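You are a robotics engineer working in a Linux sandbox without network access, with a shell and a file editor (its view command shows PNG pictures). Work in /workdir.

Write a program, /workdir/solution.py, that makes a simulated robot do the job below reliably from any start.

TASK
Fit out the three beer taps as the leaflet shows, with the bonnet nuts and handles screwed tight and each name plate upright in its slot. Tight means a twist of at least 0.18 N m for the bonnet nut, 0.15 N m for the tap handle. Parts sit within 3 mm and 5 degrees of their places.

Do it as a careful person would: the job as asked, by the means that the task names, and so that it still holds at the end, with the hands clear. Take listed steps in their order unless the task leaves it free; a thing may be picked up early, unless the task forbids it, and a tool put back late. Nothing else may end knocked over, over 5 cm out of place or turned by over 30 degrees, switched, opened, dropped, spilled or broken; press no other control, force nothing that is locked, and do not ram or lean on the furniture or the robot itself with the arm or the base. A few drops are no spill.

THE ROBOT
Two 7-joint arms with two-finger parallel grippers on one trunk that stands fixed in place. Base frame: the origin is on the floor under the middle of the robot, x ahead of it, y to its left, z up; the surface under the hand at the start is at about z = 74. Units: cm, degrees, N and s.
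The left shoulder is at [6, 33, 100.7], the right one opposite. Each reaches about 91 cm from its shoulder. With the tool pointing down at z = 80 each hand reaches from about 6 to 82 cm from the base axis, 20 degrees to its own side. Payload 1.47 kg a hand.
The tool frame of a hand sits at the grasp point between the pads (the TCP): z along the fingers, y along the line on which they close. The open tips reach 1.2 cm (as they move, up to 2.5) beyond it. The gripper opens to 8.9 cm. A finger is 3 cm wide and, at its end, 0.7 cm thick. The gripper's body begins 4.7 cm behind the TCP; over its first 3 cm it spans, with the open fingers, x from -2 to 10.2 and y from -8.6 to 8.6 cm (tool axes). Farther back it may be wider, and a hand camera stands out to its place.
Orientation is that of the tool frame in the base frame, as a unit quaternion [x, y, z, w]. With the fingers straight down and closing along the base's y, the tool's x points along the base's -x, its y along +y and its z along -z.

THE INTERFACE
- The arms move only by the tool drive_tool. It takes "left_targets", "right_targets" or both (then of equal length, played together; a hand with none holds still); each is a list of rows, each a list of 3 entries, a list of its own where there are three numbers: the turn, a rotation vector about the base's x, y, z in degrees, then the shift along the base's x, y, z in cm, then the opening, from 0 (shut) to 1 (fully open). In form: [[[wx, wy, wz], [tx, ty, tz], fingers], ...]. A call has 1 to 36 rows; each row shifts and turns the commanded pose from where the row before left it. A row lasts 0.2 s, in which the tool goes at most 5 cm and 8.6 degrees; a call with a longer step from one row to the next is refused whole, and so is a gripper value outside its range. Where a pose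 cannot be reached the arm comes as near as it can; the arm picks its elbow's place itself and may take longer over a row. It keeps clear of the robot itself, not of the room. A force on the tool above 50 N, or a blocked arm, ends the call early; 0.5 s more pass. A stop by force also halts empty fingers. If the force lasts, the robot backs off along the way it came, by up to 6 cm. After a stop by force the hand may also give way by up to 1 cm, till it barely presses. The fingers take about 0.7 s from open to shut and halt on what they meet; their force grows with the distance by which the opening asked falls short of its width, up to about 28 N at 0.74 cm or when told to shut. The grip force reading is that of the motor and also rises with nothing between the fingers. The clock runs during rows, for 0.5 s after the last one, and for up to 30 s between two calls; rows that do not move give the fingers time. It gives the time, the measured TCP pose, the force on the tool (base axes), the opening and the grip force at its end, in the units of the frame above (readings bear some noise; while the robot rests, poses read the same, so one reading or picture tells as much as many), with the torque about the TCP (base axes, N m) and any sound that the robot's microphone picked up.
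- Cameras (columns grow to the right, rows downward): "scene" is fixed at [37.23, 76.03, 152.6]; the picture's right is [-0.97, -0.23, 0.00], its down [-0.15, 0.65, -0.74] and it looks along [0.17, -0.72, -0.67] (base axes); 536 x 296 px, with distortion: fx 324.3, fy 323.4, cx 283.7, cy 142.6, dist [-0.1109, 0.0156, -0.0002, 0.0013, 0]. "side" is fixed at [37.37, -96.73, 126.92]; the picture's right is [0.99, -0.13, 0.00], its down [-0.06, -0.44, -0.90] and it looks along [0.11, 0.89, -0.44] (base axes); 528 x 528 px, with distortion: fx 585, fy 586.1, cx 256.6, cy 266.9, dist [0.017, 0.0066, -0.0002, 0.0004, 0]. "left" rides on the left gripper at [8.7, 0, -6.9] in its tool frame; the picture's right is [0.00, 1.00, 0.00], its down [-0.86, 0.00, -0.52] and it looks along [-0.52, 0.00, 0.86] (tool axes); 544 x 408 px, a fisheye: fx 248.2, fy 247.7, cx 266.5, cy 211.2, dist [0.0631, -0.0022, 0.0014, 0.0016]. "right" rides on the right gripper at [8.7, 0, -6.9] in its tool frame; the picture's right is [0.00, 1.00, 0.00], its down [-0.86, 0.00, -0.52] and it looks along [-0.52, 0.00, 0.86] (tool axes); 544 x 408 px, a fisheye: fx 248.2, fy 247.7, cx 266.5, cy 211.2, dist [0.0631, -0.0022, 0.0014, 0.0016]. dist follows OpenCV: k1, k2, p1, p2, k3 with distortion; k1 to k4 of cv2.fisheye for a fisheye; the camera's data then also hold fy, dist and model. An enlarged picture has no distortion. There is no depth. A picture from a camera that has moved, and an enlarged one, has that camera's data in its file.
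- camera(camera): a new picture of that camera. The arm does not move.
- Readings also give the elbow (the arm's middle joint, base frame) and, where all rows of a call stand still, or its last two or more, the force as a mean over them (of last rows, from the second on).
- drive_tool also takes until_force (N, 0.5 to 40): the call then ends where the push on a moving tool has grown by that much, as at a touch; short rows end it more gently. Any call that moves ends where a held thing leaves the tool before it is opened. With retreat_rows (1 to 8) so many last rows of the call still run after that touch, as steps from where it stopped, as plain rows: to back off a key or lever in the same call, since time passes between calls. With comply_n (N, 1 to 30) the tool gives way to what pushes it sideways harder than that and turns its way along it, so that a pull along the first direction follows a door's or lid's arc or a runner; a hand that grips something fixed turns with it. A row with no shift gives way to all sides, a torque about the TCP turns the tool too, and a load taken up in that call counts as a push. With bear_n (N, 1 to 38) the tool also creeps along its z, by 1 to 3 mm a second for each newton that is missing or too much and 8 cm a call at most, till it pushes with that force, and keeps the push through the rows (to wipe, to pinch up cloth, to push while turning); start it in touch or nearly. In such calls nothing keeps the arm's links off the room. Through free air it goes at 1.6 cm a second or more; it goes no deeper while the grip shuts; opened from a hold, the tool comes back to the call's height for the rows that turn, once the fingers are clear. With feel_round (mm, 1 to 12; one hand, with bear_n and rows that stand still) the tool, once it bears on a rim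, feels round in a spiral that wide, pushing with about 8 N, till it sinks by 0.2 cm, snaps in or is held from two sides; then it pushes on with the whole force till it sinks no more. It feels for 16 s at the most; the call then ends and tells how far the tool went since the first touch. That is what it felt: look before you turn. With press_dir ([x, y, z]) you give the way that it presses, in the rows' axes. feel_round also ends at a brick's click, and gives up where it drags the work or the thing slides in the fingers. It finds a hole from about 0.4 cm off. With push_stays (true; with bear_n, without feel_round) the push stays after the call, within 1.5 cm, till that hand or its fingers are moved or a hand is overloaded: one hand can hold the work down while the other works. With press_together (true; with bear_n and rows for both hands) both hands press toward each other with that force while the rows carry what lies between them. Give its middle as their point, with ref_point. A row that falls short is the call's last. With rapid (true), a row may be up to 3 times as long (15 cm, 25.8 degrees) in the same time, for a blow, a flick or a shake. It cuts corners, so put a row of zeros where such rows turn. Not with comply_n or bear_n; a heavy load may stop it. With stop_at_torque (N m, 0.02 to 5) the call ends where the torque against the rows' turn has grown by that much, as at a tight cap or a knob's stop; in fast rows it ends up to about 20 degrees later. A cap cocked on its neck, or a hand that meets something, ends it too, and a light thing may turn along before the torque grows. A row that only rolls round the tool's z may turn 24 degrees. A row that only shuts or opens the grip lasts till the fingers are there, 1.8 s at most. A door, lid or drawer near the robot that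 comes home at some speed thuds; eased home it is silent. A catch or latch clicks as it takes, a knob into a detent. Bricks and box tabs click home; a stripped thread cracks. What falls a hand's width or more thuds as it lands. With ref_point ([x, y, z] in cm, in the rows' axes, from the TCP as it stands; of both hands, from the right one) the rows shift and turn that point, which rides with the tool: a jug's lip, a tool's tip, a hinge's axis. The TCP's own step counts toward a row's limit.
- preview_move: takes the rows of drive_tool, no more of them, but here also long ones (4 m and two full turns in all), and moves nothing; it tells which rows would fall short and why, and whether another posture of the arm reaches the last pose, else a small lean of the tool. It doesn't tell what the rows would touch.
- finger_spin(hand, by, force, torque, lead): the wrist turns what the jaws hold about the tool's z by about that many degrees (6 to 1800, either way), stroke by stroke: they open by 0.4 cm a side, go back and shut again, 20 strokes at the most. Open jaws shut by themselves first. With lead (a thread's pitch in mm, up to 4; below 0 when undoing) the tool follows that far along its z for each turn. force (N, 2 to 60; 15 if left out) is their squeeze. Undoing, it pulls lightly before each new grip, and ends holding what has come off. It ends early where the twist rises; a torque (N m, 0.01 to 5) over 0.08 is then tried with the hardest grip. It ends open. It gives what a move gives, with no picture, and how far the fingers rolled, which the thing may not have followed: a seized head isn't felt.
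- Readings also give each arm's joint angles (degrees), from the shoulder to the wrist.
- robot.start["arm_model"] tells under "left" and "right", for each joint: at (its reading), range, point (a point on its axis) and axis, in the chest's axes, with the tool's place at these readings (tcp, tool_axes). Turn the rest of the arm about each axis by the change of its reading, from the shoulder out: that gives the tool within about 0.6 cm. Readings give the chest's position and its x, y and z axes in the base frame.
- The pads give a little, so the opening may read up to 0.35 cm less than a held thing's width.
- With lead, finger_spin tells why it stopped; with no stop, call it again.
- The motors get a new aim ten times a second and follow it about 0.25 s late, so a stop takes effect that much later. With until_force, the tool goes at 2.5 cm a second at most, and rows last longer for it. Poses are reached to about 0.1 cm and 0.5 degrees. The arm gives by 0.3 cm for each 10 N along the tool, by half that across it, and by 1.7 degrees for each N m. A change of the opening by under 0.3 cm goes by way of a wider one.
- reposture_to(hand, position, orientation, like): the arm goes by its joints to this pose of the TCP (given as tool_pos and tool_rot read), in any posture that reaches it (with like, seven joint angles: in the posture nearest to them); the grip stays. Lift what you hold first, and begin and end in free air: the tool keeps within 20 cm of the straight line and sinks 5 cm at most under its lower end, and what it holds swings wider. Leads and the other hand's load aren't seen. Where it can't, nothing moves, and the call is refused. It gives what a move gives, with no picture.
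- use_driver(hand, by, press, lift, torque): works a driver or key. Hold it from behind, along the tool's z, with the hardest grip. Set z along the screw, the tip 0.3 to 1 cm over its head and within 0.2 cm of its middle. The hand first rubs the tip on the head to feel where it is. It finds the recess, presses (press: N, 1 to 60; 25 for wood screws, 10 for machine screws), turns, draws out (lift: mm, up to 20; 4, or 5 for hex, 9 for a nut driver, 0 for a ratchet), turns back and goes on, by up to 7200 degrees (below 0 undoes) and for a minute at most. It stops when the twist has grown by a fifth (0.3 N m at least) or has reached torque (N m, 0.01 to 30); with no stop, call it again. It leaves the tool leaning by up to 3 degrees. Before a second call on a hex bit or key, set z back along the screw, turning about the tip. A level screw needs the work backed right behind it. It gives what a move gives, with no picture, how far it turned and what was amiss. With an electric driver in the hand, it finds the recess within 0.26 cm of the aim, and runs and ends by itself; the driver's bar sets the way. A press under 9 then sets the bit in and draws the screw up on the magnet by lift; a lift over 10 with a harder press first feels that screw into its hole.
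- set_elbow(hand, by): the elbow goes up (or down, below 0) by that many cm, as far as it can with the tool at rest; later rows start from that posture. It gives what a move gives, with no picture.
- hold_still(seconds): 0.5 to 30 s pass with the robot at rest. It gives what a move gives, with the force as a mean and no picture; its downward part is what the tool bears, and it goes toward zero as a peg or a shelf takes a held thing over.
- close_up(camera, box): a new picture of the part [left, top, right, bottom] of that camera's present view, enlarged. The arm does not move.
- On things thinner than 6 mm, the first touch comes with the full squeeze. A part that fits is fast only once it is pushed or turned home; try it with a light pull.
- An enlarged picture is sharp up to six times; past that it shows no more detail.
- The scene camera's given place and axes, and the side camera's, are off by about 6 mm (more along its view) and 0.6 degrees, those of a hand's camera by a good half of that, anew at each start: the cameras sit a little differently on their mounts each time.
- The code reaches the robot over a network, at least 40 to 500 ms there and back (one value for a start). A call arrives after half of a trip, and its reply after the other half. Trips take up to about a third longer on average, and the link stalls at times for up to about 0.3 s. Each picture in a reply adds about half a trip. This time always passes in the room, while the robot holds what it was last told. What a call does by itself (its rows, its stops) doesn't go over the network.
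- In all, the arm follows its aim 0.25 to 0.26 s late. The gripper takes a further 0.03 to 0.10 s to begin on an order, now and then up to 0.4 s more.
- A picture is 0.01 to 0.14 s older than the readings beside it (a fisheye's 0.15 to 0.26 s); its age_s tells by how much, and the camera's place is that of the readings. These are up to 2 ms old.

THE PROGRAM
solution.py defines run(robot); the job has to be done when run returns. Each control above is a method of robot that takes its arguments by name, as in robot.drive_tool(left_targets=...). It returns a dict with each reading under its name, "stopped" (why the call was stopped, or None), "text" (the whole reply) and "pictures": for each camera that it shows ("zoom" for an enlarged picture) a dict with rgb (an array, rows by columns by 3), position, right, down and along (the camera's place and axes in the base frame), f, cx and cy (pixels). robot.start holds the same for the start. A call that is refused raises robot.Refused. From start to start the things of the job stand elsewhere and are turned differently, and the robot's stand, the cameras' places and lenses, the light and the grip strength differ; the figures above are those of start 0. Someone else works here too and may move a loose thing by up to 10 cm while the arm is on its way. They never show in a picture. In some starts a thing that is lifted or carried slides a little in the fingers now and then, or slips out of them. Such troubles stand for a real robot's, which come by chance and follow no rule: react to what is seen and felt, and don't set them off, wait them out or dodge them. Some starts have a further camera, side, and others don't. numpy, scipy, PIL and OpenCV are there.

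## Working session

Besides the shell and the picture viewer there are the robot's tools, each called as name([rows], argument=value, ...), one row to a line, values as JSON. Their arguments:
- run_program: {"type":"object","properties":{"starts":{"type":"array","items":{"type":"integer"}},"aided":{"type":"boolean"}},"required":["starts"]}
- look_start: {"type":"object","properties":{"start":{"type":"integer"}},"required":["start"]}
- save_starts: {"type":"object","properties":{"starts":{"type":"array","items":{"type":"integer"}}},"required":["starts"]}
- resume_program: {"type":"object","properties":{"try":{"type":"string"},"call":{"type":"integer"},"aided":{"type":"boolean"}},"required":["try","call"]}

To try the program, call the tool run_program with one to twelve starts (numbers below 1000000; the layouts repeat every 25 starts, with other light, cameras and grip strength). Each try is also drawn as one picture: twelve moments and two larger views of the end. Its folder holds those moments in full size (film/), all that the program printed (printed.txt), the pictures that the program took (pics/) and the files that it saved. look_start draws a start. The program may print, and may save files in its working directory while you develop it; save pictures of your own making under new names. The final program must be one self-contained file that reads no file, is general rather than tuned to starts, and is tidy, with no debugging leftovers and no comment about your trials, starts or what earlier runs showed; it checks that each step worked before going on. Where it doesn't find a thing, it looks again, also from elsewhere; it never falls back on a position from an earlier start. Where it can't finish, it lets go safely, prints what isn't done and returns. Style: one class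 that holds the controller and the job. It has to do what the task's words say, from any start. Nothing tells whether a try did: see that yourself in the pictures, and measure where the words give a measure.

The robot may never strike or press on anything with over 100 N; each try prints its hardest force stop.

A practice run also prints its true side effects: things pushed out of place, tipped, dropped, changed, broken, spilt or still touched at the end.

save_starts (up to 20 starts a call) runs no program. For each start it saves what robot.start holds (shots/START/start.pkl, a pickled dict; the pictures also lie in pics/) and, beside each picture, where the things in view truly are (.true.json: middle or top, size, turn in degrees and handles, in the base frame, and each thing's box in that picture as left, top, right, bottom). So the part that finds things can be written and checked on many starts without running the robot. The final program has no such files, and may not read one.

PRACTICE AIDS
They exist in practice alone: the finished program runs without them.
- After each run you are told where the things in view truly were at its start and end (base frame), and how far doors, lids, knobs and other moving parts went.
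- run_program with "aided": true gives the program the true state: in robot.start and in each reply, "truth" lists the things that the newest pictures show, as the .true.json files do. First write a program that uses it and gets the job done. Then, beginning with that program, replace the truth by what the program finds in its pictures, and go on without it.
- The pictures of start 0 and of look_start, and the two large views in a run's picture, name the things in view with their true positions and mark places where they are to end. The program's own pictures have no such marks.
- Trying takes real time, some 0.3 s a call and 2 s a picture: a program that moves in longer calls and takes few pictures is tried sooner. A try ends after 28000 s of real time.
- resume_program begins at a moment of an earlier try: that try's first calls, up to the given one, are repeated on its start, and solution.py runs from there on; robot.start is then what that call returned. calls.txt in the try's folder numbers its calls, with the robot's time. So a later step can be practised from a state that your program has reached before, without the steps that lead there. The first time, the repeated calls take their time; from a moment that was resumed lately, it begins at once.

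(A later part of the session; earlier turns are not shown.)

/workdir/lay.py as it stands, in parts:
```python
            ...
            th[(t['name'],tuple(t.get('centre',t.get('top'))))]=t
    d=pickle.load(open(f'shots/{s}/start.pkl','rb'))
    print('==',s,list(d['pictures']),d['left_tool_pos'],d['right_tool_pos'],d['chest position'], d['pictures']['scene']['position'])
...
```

View /workdir/pics/leaf.png

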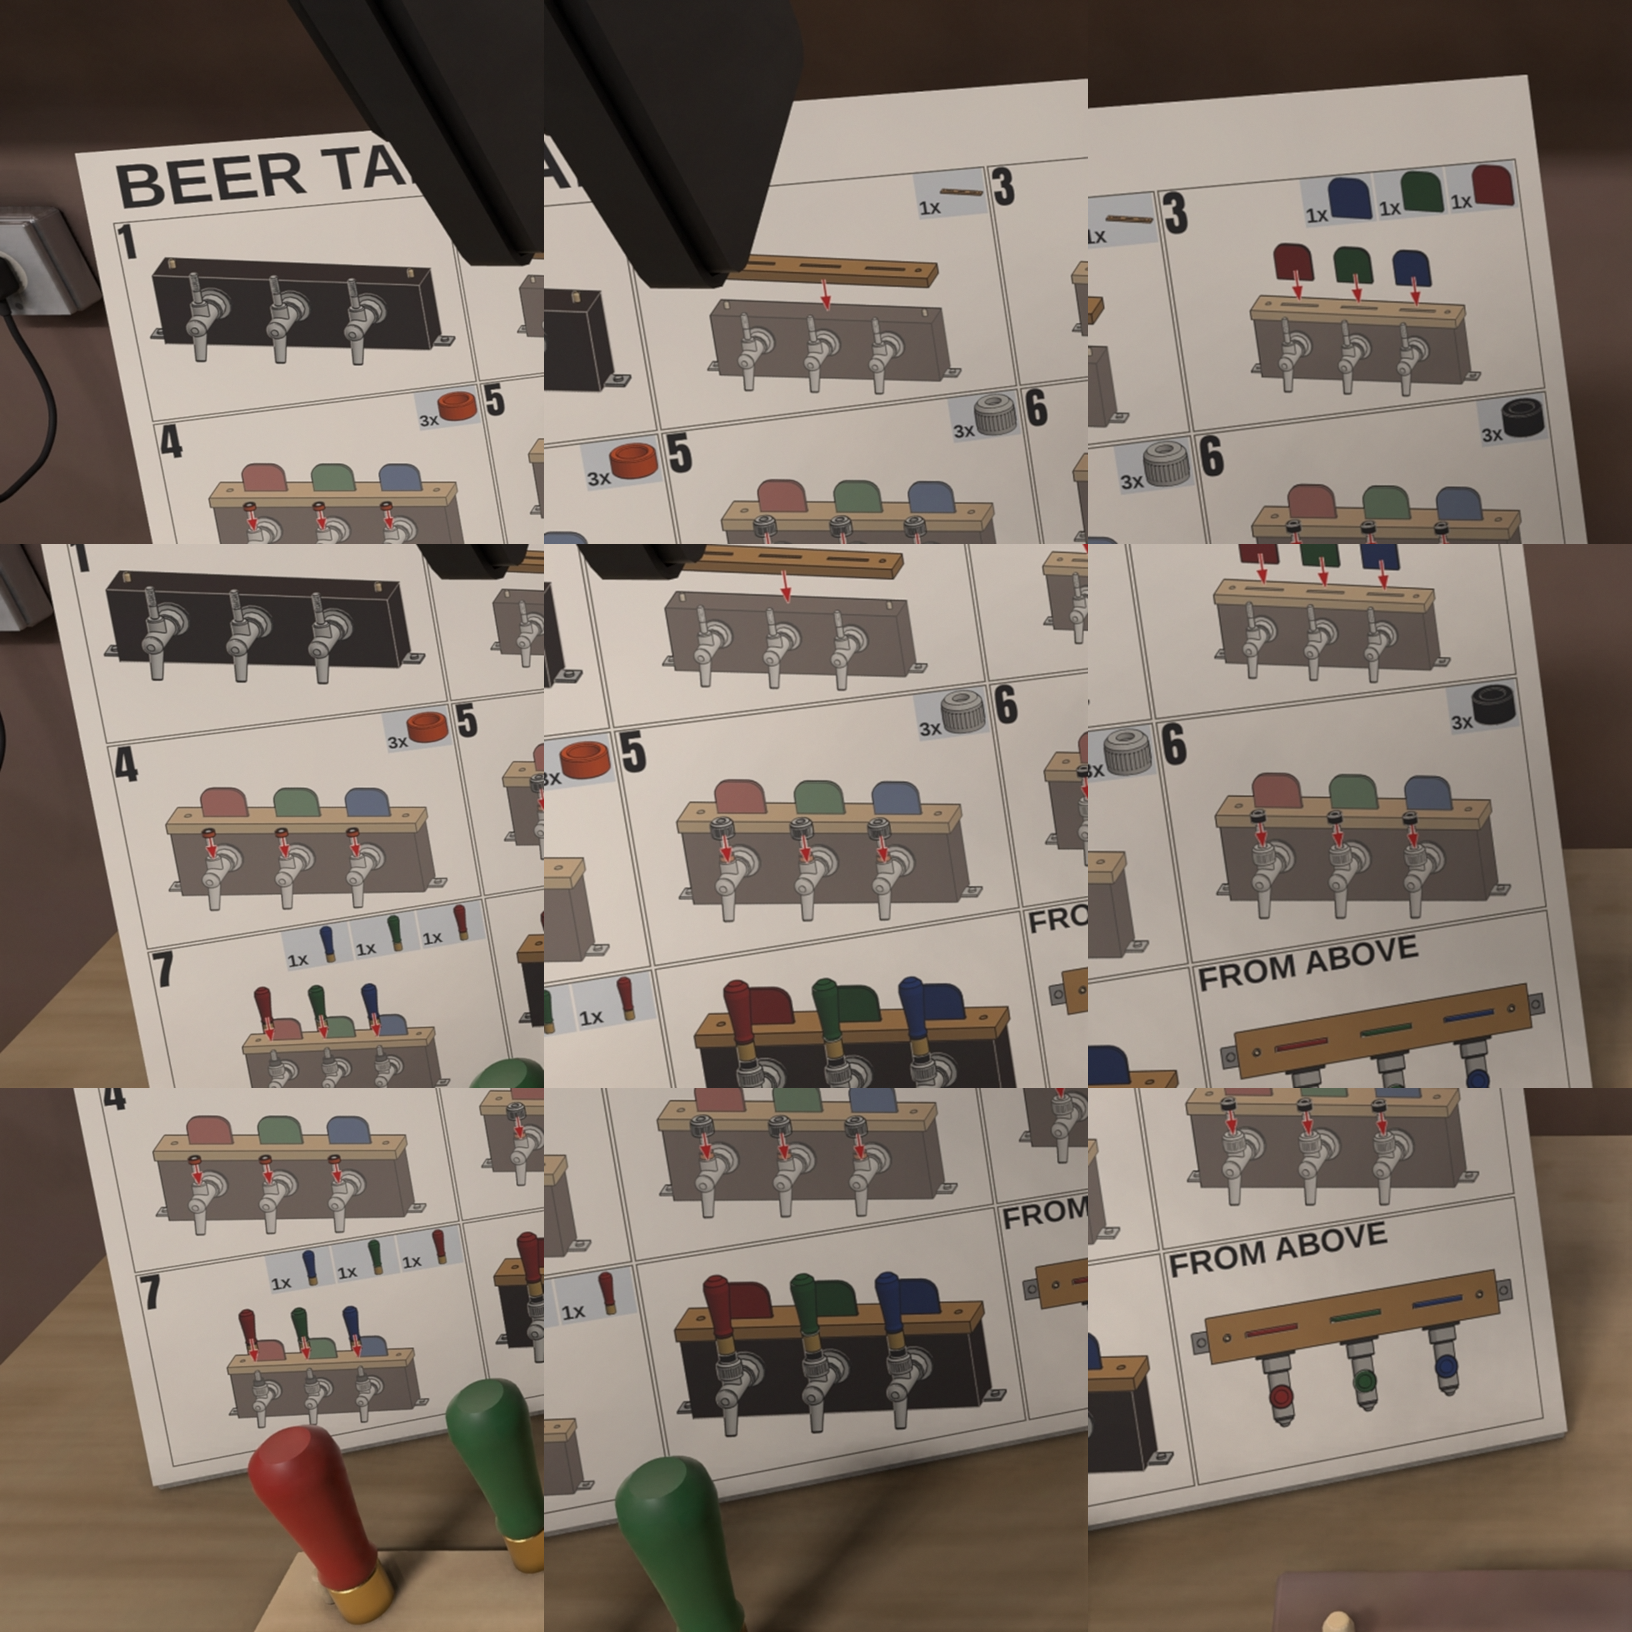

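```bash
cd /workdir
cat > lib.py <<'E'
import numpy as np, cv2, pickle, time
from scipy.spatial.transform import Rotation as Rot
DOWN=Rot.from_quat([0,1,0,0])
def ori(yaw=0,tilt=0,roll=0):
    # yaw about base z, tilt about tool y (positive: fingers point forward at yaw 0)
    return Rot.from_euler('z',yaw,degrees=True)*Rot.from_euler('y',-tilt,degrees=True)*Rot.from_euler('x',roll,degrees=True)*DOWN
def camR(p): return np.array([p['right'],p['down'],p['along']],float)
def project(p,X):
    X=np.asarray(X,float); c=(X-np.array(p['position']))@camR(p).T
    if p.get('model')=='fisheye':
        r=np.hypot(c[...,0],c[...,1]); t=np.arctan2(r,c[...,2]); k=p['dist']
        td=t*(1+k[0]*t**2+k[1]*t**4+k[2]*t**6+k[3]*t**8); s=td/np.maximum(r,1e-9)
        x,y=c[...,0]*s,c[...,1]*s
    else:
        x,y=c[...,0]/c[...,2],c[...,1]/c[...,2]
        if p.get('model')=='radial':
            k1,k2,p1,p2,k3=p['dist']; r2=x*x+y*y; s=1+k1*r2+k2*r2**2+k3*r2**3
            x,y=x*s+2*p1*x*y+p2*(r2+2*x*x),y*s+p1*(r2+2*y*y)+2*p2*x*y
    return np.stack([p['f']*x+p['cx'],p.get('fy',p['f'])*y+p['cy']],-1)
class Dev:
    def __init__(s,robot):
        s.r=robot; s.last=robot.start; s.log=[]; s.op={h:min(1,robot.start[h+'_opening']/8.88) for h in('left','right')}
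        s.fish={h:robot.start['pictures'].get(h) for h in('left','right')}
        if s.fish['left'] is None:
            for h in ('left','right'): s.fish[h]=robot.camera(camera=h)['pictures'][h]
    def pose(s,h): return np.array(s.last[h+'_tool_pos'],float),Rot.from_quat(s.last[h+'_tool_rot'])
    def upd(s,r):
        if 'left_tool_pos' in r: s.last=r
        return r
    def move(s,h,p,R=None,op=None,step=4.5,turn=8.,**kw):
        p0,R0=s.pose(h); R=R0 if R is None else R
        if op is not None: s.op[h]=op
        d=np.array(p,float)-p0; w=(R*R0.inv()).as_rotvec(degrees=True)
        n=int(max(1,np.ceil(np.linalg.norm(d)/step),np.ceil(np.linalg.norm(w)/turn)))
        rows=[[list(w/n),list(d/n),s.op[h]]]*n
        for i in range(0,n,36): r=s.upd(s.r.drive_tool(**{h+'_targets':rows[i:i+36]},**kw))
        return r
    def grip(s,h,op):
        s.op[h]=op; return s.upd(s.r.drive_tool(**{h+'_targets':[[[0,0,0],[0,0,0],op]]}))
    def cam(s,h):
        p,R=s.pose(h); c=dict(s.fish[h]); c['position']=p+R.apply([8.65,0,-6.95])
        c['right']=R.apply([0,1,0]); c['down']=R.apply([-.8555,0,-.5178]); c['along']=R.apply([-.5178,0,.8555]); return c
    def keep(s,name,h,pic):
        s.log.append(dict(name=name,hand=h,pic=pic,state={k:v for k,v in s.last.items() if k not in('pictures','arm_model')}))
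        cv2.imwrite(name+'.png',pic['rgb'][...,::-1]); return pic
    def shot(s,h,name):
        r=s.upd(s.r.camera(camera=h)); return s.keep(name,h,r['pictures'][h])
    def zoom(s,h,X,half,name):
        c=s.cam(h) if h in('left','right') else s.r.start['pictures'][h]
        u,v=project(c,X); H,W=c['rgb'].shape[:2]
        u=np.clip(u,half,W-half); v=np.clip(v,half,H-half)
        r=s.upd(s.r.close_up(camera=h,box=[int(u-half),int(v-half),int(u+half),int(v+half)]))
        return s.keep(name,h,r['pictures']['zoom'])
    def save(s): pickle.dump(s.log,open('log.pkl','wb'))
    def show(s,h,tag=''):
        l=s.last; print(tag,'t',l['clock'],l[h+'_tool_pos'],l[h+'_tool_rot'],'F',l[h+'_force'],'T',l[h+'_wrist_torque'],'op',l[h+'_opening'],l[h+'_gripper_force'],'J',l[h+'_joint angles'],l['stopped'])
E
cat > solution.py <<'E'
import sys,os; sys.path.insert(0,'/workdir')
from lib import *
def run(robot):
    print(os.getcwd(), os.cpu_count())
    t0=time.time()
    d=Dev(robot); h='left'
    d.move('right',[30,-40,108]); d.show('right')
    C=np.array([58,3,83.])
    for i,(yaw,tilt,pos) in enumerate([(0,0,[62,3,98]),(0,30,[52,3,95]),(60,0,[60,8,98]),(120,0,[54,8,98]),(180,0,[52,3,98]),(90,0,[58,14,96])]):
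        r=d.move(h,pos,ori(yaw,tilt)); d.show(h,f'{i}'); 
        if i==0: print(r['text'])
        r=d.upd(robot.hold_still(seconds=0.5)); d.show(h,'still')
        d.shot(h,f'v{i}')
        d.zoom(h,C,180,f'w{i}')
        d.zoom(h,[56,3,84],45,f'z{i}')
        if i in(0,5): d.zoom('side',np.array(pos)+[0,0,6],80,f's{i}')
        print('real',time.time()-t0)
    d.save()
E
```

```text
(no output)
```

run_program(starts=[0], aided=true)

```text
start 0: the program ran to its end; ended at 31 s after 33 calls; force stops 0; side effects: none; picture: runs/007_start0/film.png
truly, at the start (base frame, cm): slotted oak rail middle [43.5, 1.9, 74.8], turned -89.0 degrees; ball washer middle [53.8, -11.1, 74.4], turned -88.0 degrees; lever collar middle [52.8, 6.4, 74.5], turned -14.0 degrees; name plate middle [67.0, -36.0, 77.6], turned -90.0 degrees; ball washer middle [50.5, 1.0, 74.4], turned -127.0 degrees; lever collar middle [65.6, 23.2, 74.5], turned -19.0 degrees; name plate middle [57.0, -26.0, 77.6], turned -90.0 degrees; ball washer middle [55.6, 20.5, 74.4], turned 121.0 degrees; lever collar middle [35.4, 13.1, 74.5], turned -86.0 degrees; name plate middle [62.0, -31.0, 77.6], turned -90.0 degrees; bonnet nut middle [36.6, 3.0, 75.0], turned 18.0 degrees; tap handle middle [65.6, 37.0, 79.6], turned 131.0 degrees; bonnet nut middle [48.7, -20.5, 75.0], turned 22.0 degrees; tap handle middle [67.8, 31.1, 79.6], turned -98.0 degrees; bonnet nut middle [62.5, -48.8, 75.0], turned 9.0 degrees; tap handle middle [49.9, 29.8, 78.7], turned 33.0 degrees
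truly, at the end (base frame, cm): slotted oak rail middle [43.5, 1.9, 74.8], turned -89.0 degrees; ball washer middle [53.8, -11.1, 74.4], turned -88.0 degrees; lever collar middle [52.8, 6.4, 74.5], turned -14.0 degrees; name plate middle [67.0, -36.0, 77.6], turned -90.0 degrees; ball washer middle [50.5, 1.0, 74.4], turned -127.0 degrees; lever collar middle [65.6, 23.2, 74.5], turned -19.0 degrees; name plate middle [57.0, -26.0, 77.6], turned -90.0 degrees; ball washer middle [55.6, 20.5, 74.4], turned 121.0 degrees; lever collar middle [35.4, 13.1, 74.5], turned -86.0 degrees; name plate middle [62.0, -31.0, 77.6], turned -90.0 degrees; bonnet nut middle [36.6, 3.0, 75.0], turned 18.0 degrees; tap handle middle [65.6, 37.0, 79.6], turned 131.0 degrees; bonnet nut middle [48.7, -20.5, 75.0], turned 22.0 degrees; tap handle middle [67.8, 31.1, 79.6], turned -98.0 degrees; bonnet nut middle [62.5, -48.8, 75.0], turned 9.0 degrees; tap handle middle [49.9, 29.8, 78.7], turned 33.0 degrees
 -16.6, 66.6, 9.8, 79.3, -156.8]
left_elbow: [23.39, 20.99, 121.82]
right_tool_pos: [29.91, -40.08, 108.04]
right_tool_rot: [0.0, 1.0, -0.001, 0.001]
right_force: [-0.4, -0.8, 0.1]
right_wrist_torque: [-0.02, -0.05, 0.0]
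right_opening: 8.88
right_gripper_force: 0.1
right_joint angles: [56.5, -66.6, -34.6, 131.8, -33.2, 107.4, -149.9]
right_elbow: [-5.52, -55.57, 116.42]
left joints allow a turn about the tool's z of: [20.0, -350.0]
chest position: [-0.02, 0.0, 100.69]
chest axes: [[1.0, 0.0, 0.0002], [0.0, 1.0, 0.0], [-0.0002, 0.0, 1.0]]
still t 5.2 [62.06, 3.0, 97.99] [0.0, 1.0, 0.0, 0.0] F [0.3, 0.0, -0.3] T [0.03, 0.03, -0.01] op 8.88 0.2 J [38.8, 35.3, -16.7, 67.0, 9.7, 79.0, -156.8] None
real 14.636017084121704
1 t 8.2 [51.88, 2.99, 94.94] [0.0, 0.965, 0.0, 0.261] F [-0.6, 1.1, -1.0] T [-0.01, 0.02, 0.0] op 8.88 0.1 J [62.3, 3.0, -25.5, 125.7, -33.4, 31.0, -117.0] None
still t 9.5 [51.92, 2.95, 94.96] [0.001, 0.965, 0.001, 0.26] F [0.3, 0.7, -0.2] T [-0.03, 0.01, -0.04] op 8.88 0.0 J [62.3, 3.1, -25.4, 125.4, -32.9, 31.2, -117.5] None
real 26.19740605354309
2 t 13.3 [59.99, 7.97, 97.99] [-0.499, 0.867, 0.0, 0.001] F [-0.1, -0.4, -1.0] T [0.03, -0.03, 0.02] op 8.88 0.1 J [46.7, 26.9, -28.7, 82.2, 13.0, 74.1, -103.1] None
still t 14.5 [59.99, 7.96, 98.03] [-0.499, 0.866, -0.001, 0.0] F [-0.7, -0.3, 0.4] T [-0.03, 0.02, -0.01] op 8.88 0.1 J [46.6, 26.8, -28.7, 82.3, 13.1, 74.0, -103.1] None
real 36.8454213142395
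3 t 18.1 [53.98, 8.08, 98.08] [0.867, -0.499, 0.001, 0.002] F [0.2, -0.7, 1.1] T [-0.02, 0.0, -0.02] op 8.88 0.1 J [61.5, 16.1, -38.9, 98.3, 11.1, 69.3, -40.0] None
still t 19.3 [54.01, 8.06, 98.09] [0.866, -0.5, 0.001, 0.002] F [0.5, 0.6, 0.3] T [0.0, 0.0, -0.01] op 8.88 0.0 J [61.4, 16.2, -38.8, 98.2, 11.1, 69.3, -40.2] None
real 47.337881326675415
4 t 22.9 [52.06, 3.08, 97.99] [1.0, 0.003, -0.001, 0.001] F [0.6, -0.1, -0.2] T [-0.02, 0.0, -0.02] op 8.88 0.1 J [71.6, 19.9, -45.5, 95.8, 15.0, 70.6, 23.2] None
still t 24.1 [52.05, 3.08, 97.99] [1.0, 0.002, -0.001, 0.001] F [0.5, 0.7, 0.3] T [-0.03, -0.01, 0.01] op 8.88 0.0 J [71.6, 19.9, -45.4, 95.8, 15.0, 70.6, 23.0] None
real 57.31678128242493
5 t 28.4 [58.0, 14.02, 96.01] [-0.705, 0.709, 0.001, 0.001] F [0.1, -0.5, -0.5] T [0.03, -0.01, -0.03] op 8.88 0.0 J [50.2, 19.4, -35.0, 97.0, 11.8, 67.4, -78.1] None
still t 29.6 [58.0, 13.99, 96.02] [-0.707, 0.708, 0.001, 0.001] F [-0.3, 0.4, 0.1] T [0.01, 0.0, 0.03] op 8.88 0.2 J [50.3, 19.4, -35.1, 97.0, 11.7, 67.3, -77.9] None
real 69.64020490646362
```

```bash
cd /workdir; head -3 runs/007_start0/printed.txt; cat > mont.py <<'E'
import sys,cv2,numpy as np
# mont.py out cols size files...
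out,cols,size=sys.argv[1],int(sys.argv[2]),int(sys.argv[3]); ims=[]
for f in sys.argv[4:]:
    im=cv2.imread(f)
    if im is None: continue
    k=size/max(im.shape[:2]); im=cv2.resize(im,None,fx=k,fy=k,interpolation=cv2.INTER_AREA if k<1 else cv2.INTER_CUBIC)
    cv2.putText(im,f.split('/')[-1][:-4],(3,14),0,.45,(0,255,255),1); ims.append(im)
H=max(i.shape[0] for i in ims); ims=[cv2.copyMakeBorder(i,0,H-i.shape[0],0,size-i.shape[1],0) for i in ims]
while len(ims)%cols: ims.append(np.zeros_like(ims[0]))
cv2.imwrite(out,np.vstack([np.hstack(ims[i:i+cols]) for i in range(0,len(ims),cols)]))
E
d=runs/007_start0; python3 mont.py pics/m.png 3 544 $d/w?.png $d/s?.png $d/z0.png
```

```text
/workdir/runs/007_start0 2
 t 1.8 [29.91, -40.07, 108.04] [-0.001, 1.0, 0.002, 0.003] F [-0.4, -0.2, -0.3] T [-0.02, -0.03, 0.01] op 8.88 0.1 J [56.5, -66.9, -34.6, 131.9, -33.2, 107.2, -149.9] None
0 t 3.9 [62.05, 2.94, 98.14] [0.0, 1.0, 0.0, 0.0] F [-0.2, -0.4, 0.8] T [0.01, -0.02, 0.01] op 8.88 0.1 J [38.7, 35.4, -16.6, 66.6, 9.8, 79.3, -156.8] None
```

View /workdir/pics/m.png

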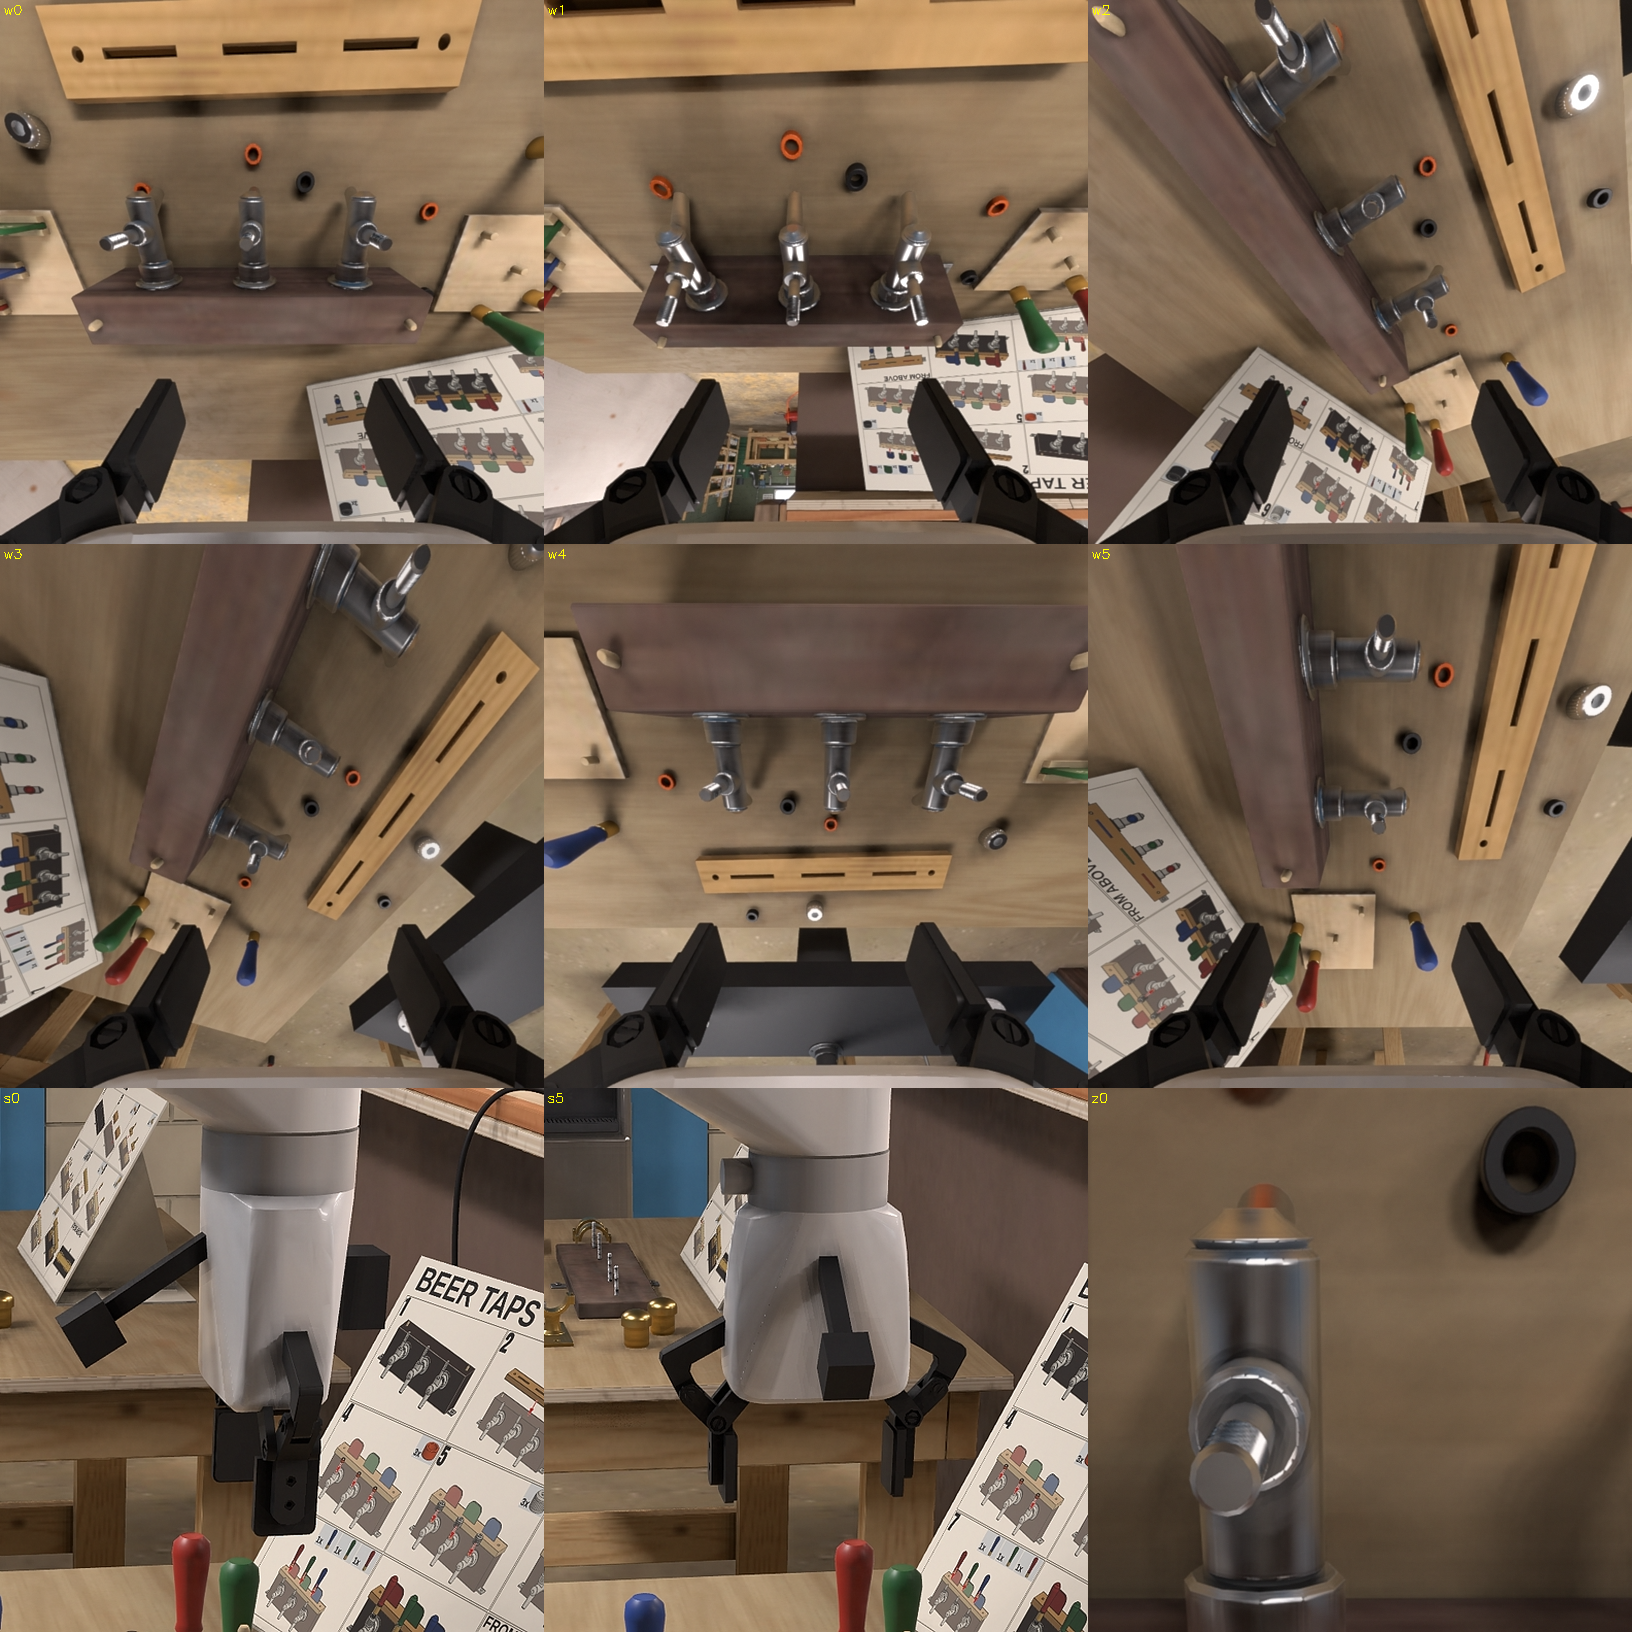

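```bash
cd /workdir; cat > tri.py <<'E'
from lib import *
L={e['name']:e for e in pickle.load(open('runs/007_start0/log.pkl','rb'))}
def ray(p,uv):
    d=np.array([(uv[0]-p['cx'])/p['f'],(uv[1]-p['cy'])/p['f'],1])@camR(p); return np.array(p['position']),d/np.linalg.norm(d)
def tri(obs):
    A=np.zeros((3,3));b=np.zeros(3)
    for n,uv in obs.items():
        o,d=ray(L[n]['pic'],uv); M=np.eye(3)-np.outer(d,d); A+=M;b+=M@o
    X=np.linalg.solve(A,b); return X.round(2),[ (project(L[n]['pic'],X)-uv).round(1) for n,uv in obs.items()]
def onz(n,uv,z):
    o,d=ray(L[n]['pic'],uv); return (o+d*(z-o[2])/d[2]).round(2)
if __name__=='__main__':
    print('dowelR',tri({'w0':(93,327),'w1':(116,343)}))
    print('dowelL',tri({'w0':(413,327),'w1':(397,343),'w2':(293,384),'w3':(156,321),'w4':(60,112),'w5':(196,334)}))
    print('leverR',tri({'w0':(107,243),'w1':(120,321),'w4':(434,250)}))
    print('leverM',tri({'w0':(248,243),'w1':(249,321),'w4':(297,250),'w5':(297,82)}))
    print('leverL',tri({'w0':(385,243),'w1':(378,321),'w4':(162,250),'w5':(290,284)}))
    print('cornerFR',tri({'w0':(72,297),'w1':(90,326)}))
    print('cornerFL',tri({'w0':(433,296),'w1':(418,325),'w4':(66,167)}))
    print('cornerBL',tri({'w0':(414,344),'w4':(28,58),'w3':(131,317),'w5':(174,342)}))
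    print('washer',tri({'w0':(253,154),'w1':(247,146),'w2':(339,166),'w3':(352,233),'w4':(287,280),'w5':(356,130)}))
E
python3 tri.py; d=runs/007_start0; python3 mont.py pics/m.png 3 544 $d/z[1-5].png $d/v0.png
```

```text
dowelR (array([ 64.95, -14.27,  84.64]), [array([ 0., -0.]), array([-0.,  0.])])
dowelL (array([64.88, 16.42, 84.67]), [array([-0. , -0.2]), array([-1.6, -0.3]), array([ 1.1, -0.7]), array([-1.8,  0.1]), array([-1.1,  0. ]), array([0.2, 0.4])])
leverR (array([56.95, -8.78, 86.75]), [array([1.2, 1. ]), array([-0.3, -0.3]), array([0.5, 0.9])])
leverM (array([56.94,  1.17, 86.78]), [array([-0.8,  1.1]), array([-0. , -0.1]), array([0.6, 0.9]), array([-0. ,  3.3])])
leverL (array([56.92, 11.03, 86.77]), [array([0.3, 1. ]), array([-0.5, -0.5]), array([-0.7,  0.7]), array([ 0.1, -0.6])])
cornerFR (array([ 62.06, -15.38,  84.18]), [array([-0., -0.]), array([-0.,  0.])])
cornerFL (array([62.02, 17.61, 84.1 ]), [array([-0.8,  0.6]), array([ 0.4, -0.1]), array([-0. ,  0.7])])
cornerBL (array([67.35, 17.7 , 83.87]), [array([ 0.4, -0.1]), array([1. , 2.8]), array([-1.9, -0.8]), array([ 0.4, -0.2])])
washer (array([50.66,  0.97, 74.57]), [array([-0.1,  0.9]), array([-0.2, -0.4]), array([-0.3, -0.1]), array([0.6, 0.8]), array([-0. ,  0.2]), array([-0.8,  0.3])])
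```

View /workdir/pics/m.png

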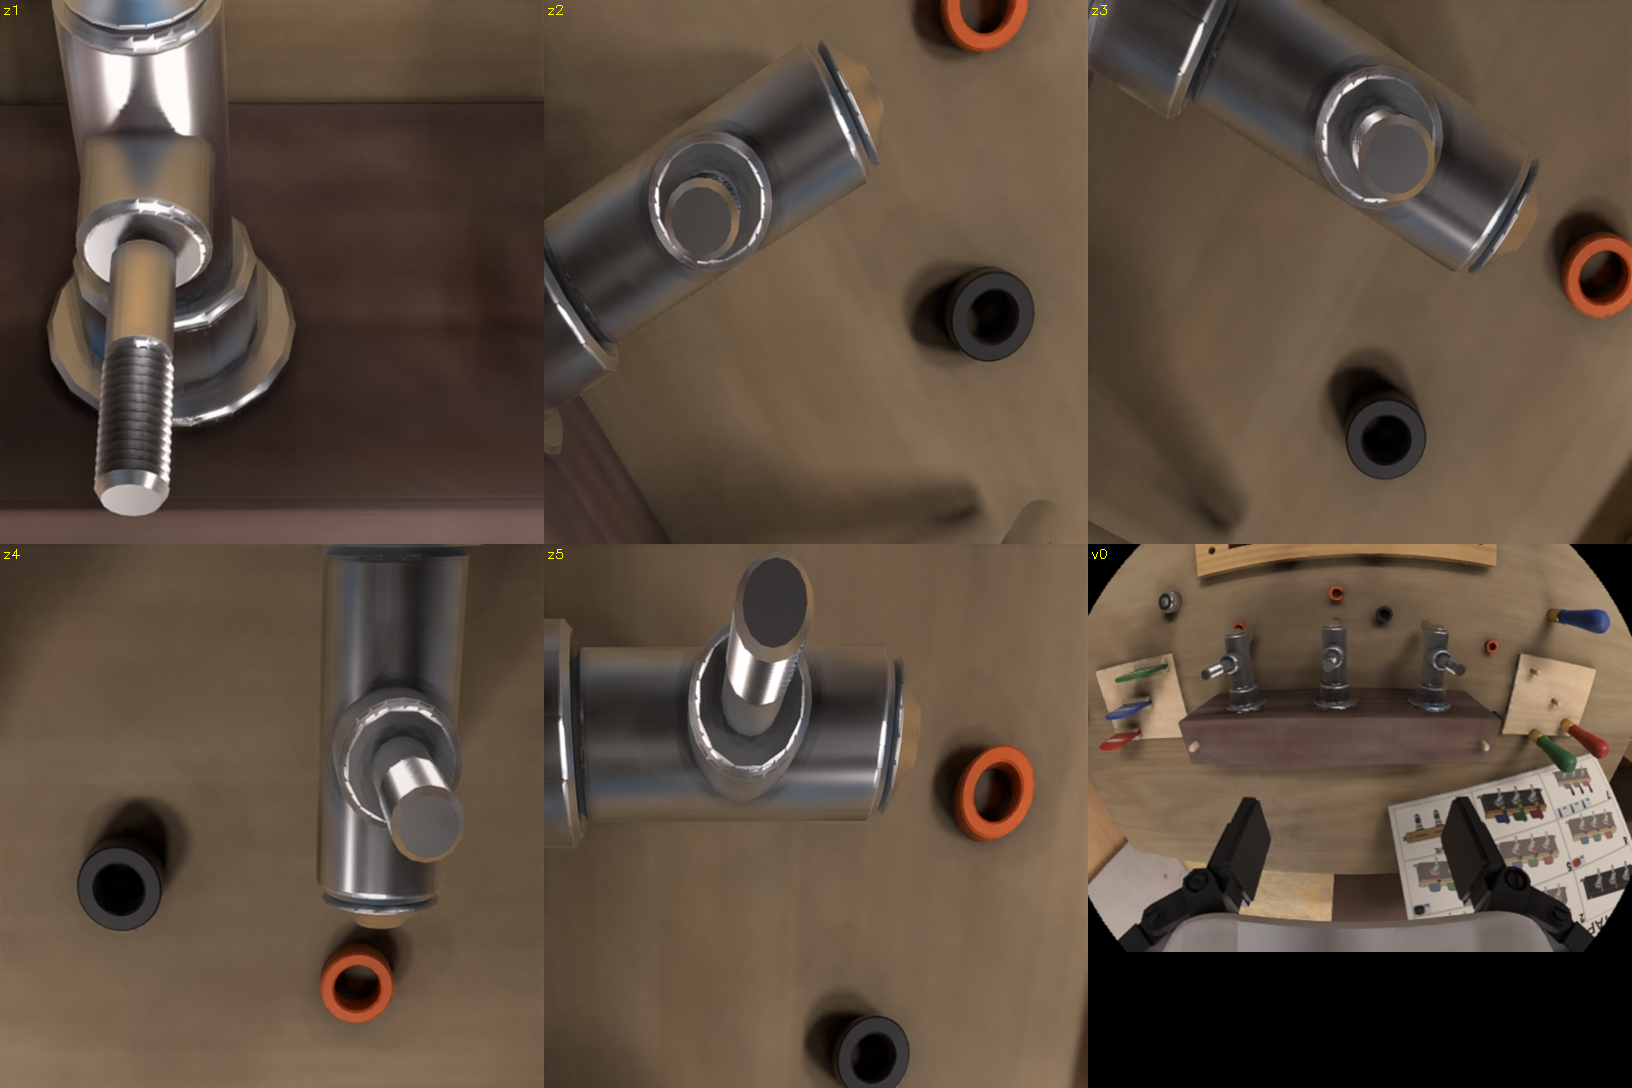

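```bash
cd /workdir; cat >> lib.py <<'E'
def unproject(p,uv):
    uv=np.asarray(uv,float); x=(uv[...,0]-p['cx'])/p['f']; y=(uv[...,1]-p['cy'])/p.get('fy',p['f'])
    if p.get('model')=='fisheye':
        td=np.hypot(x,y); t=td.copy(); k=p['dist']
        for _ in range(10): t=td/(1+k[0]*t**2+k[1]*t**4+k[2]*t**6+k[3]*t**8)
        s=np.sin(t)/np.maximum(td,1e-9); d=np.stack([x*s,y*s,np.cos(t)],-1)
    else:
        if p.get('model')=='radial':
            k1,k2,p1,p2,k3=p['dist']; x0,y0=x,y
            for _ in range(10):
                r2=x*x+y*y; s=1+k1*r2+k2*r2**2; x=(x0-2*p1*x*y-p2*(r2+2*x*x))/s; y=(y0-p1*(r2+2*y*y)-2*p2*x*y)/s
        d=np.stack([x,y,np.ones_like(x)],-1)
    d=d@camR(p); return d/np.linalg.norm(d,axis=-1,keepdims=True)
def triang(obs):
    A=np.zeros((3,3));b=np.zeros(3)
    for p,uv in obs:
        d=unproject(p,uv); M=np.eye(3)-np.outer(d,d); A+=M;b+=M@np.array(p['position'])
    X=np.linalg.solve(A,b); return X.round(2),[(project(p,X)-uv).round(1) for p,uv in obs]
def onz(p,uv,z):
    d=unproject(p,uv); o=np.array(p['position']); return o+d*((z-o[2])/d[...,2])[...,None]
def ortho(p,z,x0,x1,y0,y1,k):
    X,Y=np.meshgrid(np.arange(x1,x0,-1/k),np.arange(y1,y0,-1/k),indexing='ij')
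    uv=project(p,np.stack([X,Y,np.full_like(X,z)],-1)).astype(np.float32)
    return cv2.remap(p['rgb'],uv[...,0],uv[...,1],cv2.INTER_CUBIC)
def loadpic(f):
    import json
    p=json.load(open(f+'.json')); p['rgb']=cv2.imread(f+'.png')[...,::-1].copy(); return p
E
python3 - <<'E'
import sys; sys.path.insert(0,'/workdir')
from lib import *
h=loadpic('runs/005_start0/pics/002_left'); sc=loadpic('shots/0/pics/000_scene'); sd=loadpic('shots/0/pics/000_side')
print('topL',triang([(h,(446,270)),(sd,(367,93)),(sc,(63,227))]))
print('topR',triang([(h,(259,296)),(sd,(482,127)),(sc,(133,104))]))
print('botR',triang([(h,(243,165)),(sd,(418,257)),(sc,(199,165))]))
print('botL',triang([(h,(424,136)),(sc,(173,287))]))
ims=[]
for s in range(25):
    d=pickle.load(open(f'shots/{s}/start.pkl','rb'))
    im=ortho(d['pictures']['left'],84,20,90,-40,60,3.2)[...,::-1].copy(); cv2.putText(im,str(s),(5,25),0,.8,(0,255,255),2); ims.append(im)
cv2.imwrite('pics/m.png',np.vstack([np.hstack(ims[i*5:i*5+5]) for i in range(5)]))
E
```

```text
topL (array([ 86.25,  53.66, 100.24]), [array([ 2.2, -0.1]), array([ 3.5, -1.3]), array([3.7, 1.2])])
topR (array([ 96.56,  12.72, 100.28]), [array([ 1.9, -1.2]), array([ 1.6, -0.5]), array([ 1.1, -1. ])])
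botR (array([83.64,  8.38, 73.9 ]), [array([-0.7,  2.5]), array([-5.6,  3.4]), array([-2.1, -0.9])])
botL (array([71.95, 49.56, 73.84]), [array([ 0.2, -0.5]), array([-0.4, -0.3])])
```

View /workdir/pics/m.png

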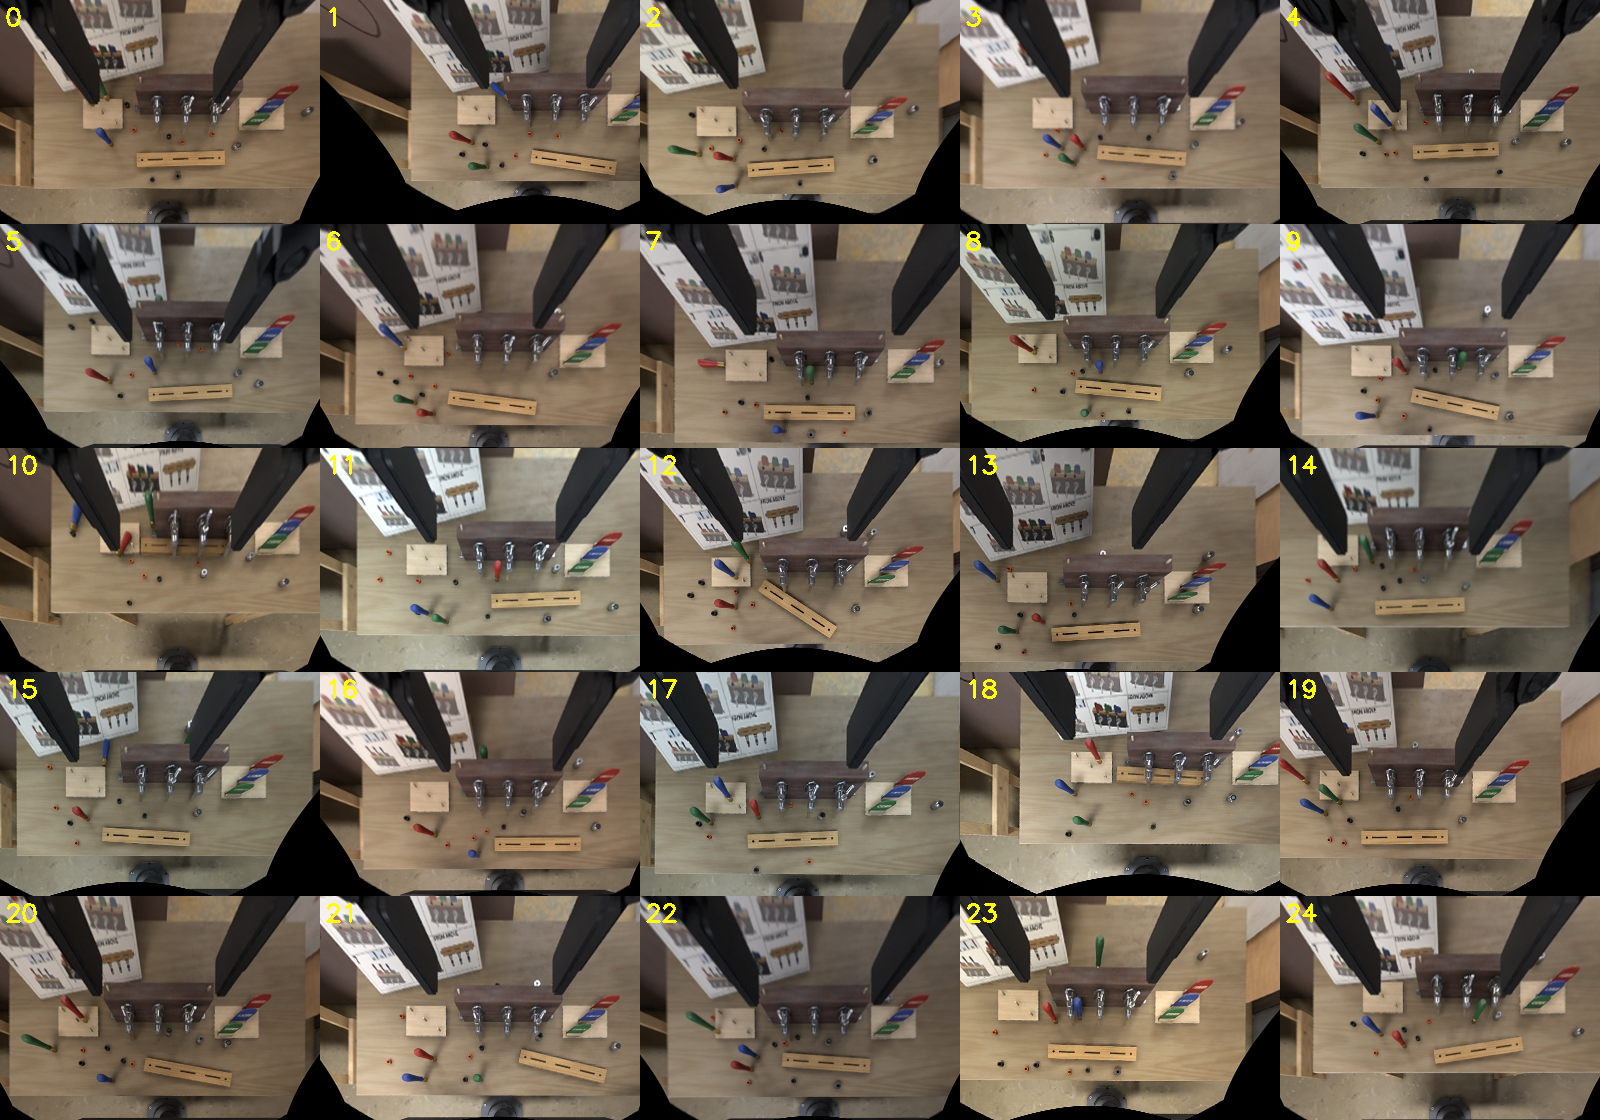

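```bash
cd /workdir; cat > solution.py <<'E'
import sys,os; sys.path.insert(0,'/workdir')
from lib import *
def run(robot):
    d=Dev(robot); h='left'
    def go(h,p,R,op=None):
        d.move(h,p,R,op); d.upd(robot.hold_still(seconds=0.8)); d.show(h)
    d.move('right',[30,-45,108])
    d.zoom('side',[59,-9,81],44,'tapside')
    go(h,[62,16,96],ori(30,0)); d.zoom(h,[64.9,16.4,84.3],45,'a_dowel'); d.zoom(h,[56.9,11,85.5],45,'a_lever');
    go(h,[58,12,96],ori(120,0)); d.zoom(h,[64.9,16.4,84.3],45,'b_dowel'); d.zoom(h,[56.9,11,85.5],45,'b_lever');
    go(h,[46,14,90],ori(30,0)); d.zoom(h,[43.3,15,75.6],60,'a_rail'); d.zoom(h,[49.9,29.8,78.7],70,'a_handle'); d.zoom(h,[56.9,11,82],70,'c_lever');d.zoom(h,[64.9,16.4,84.3],45,'c_dowel')
    go(h,[43,6,86],ori(90,0)); d.zoom(h,[43.3,14,75.6],60,'b_rail'); d.zoom(h,[36.6,3,75],45,'a_nut'); d.zoom(h,[50.5,1,74.5],45,'a_washer');  d.zoom(h,[52.8,6.4,74.5],45,'a_collar')
    go(h,[38,-5,100],ori(90,0))
    for op in (1,.5,.2,0):
        d.grip(h,op); d.show(h); d.zoom('side',[38,-5,105],62,f'g{op}')
    d.shot(h,'closed')
    go(h,[38,-5,100],ori(0,0)); d.zoom('side',[36,-5,105],62,'gside')
    d.save()
E
```

```text
(no output)
```

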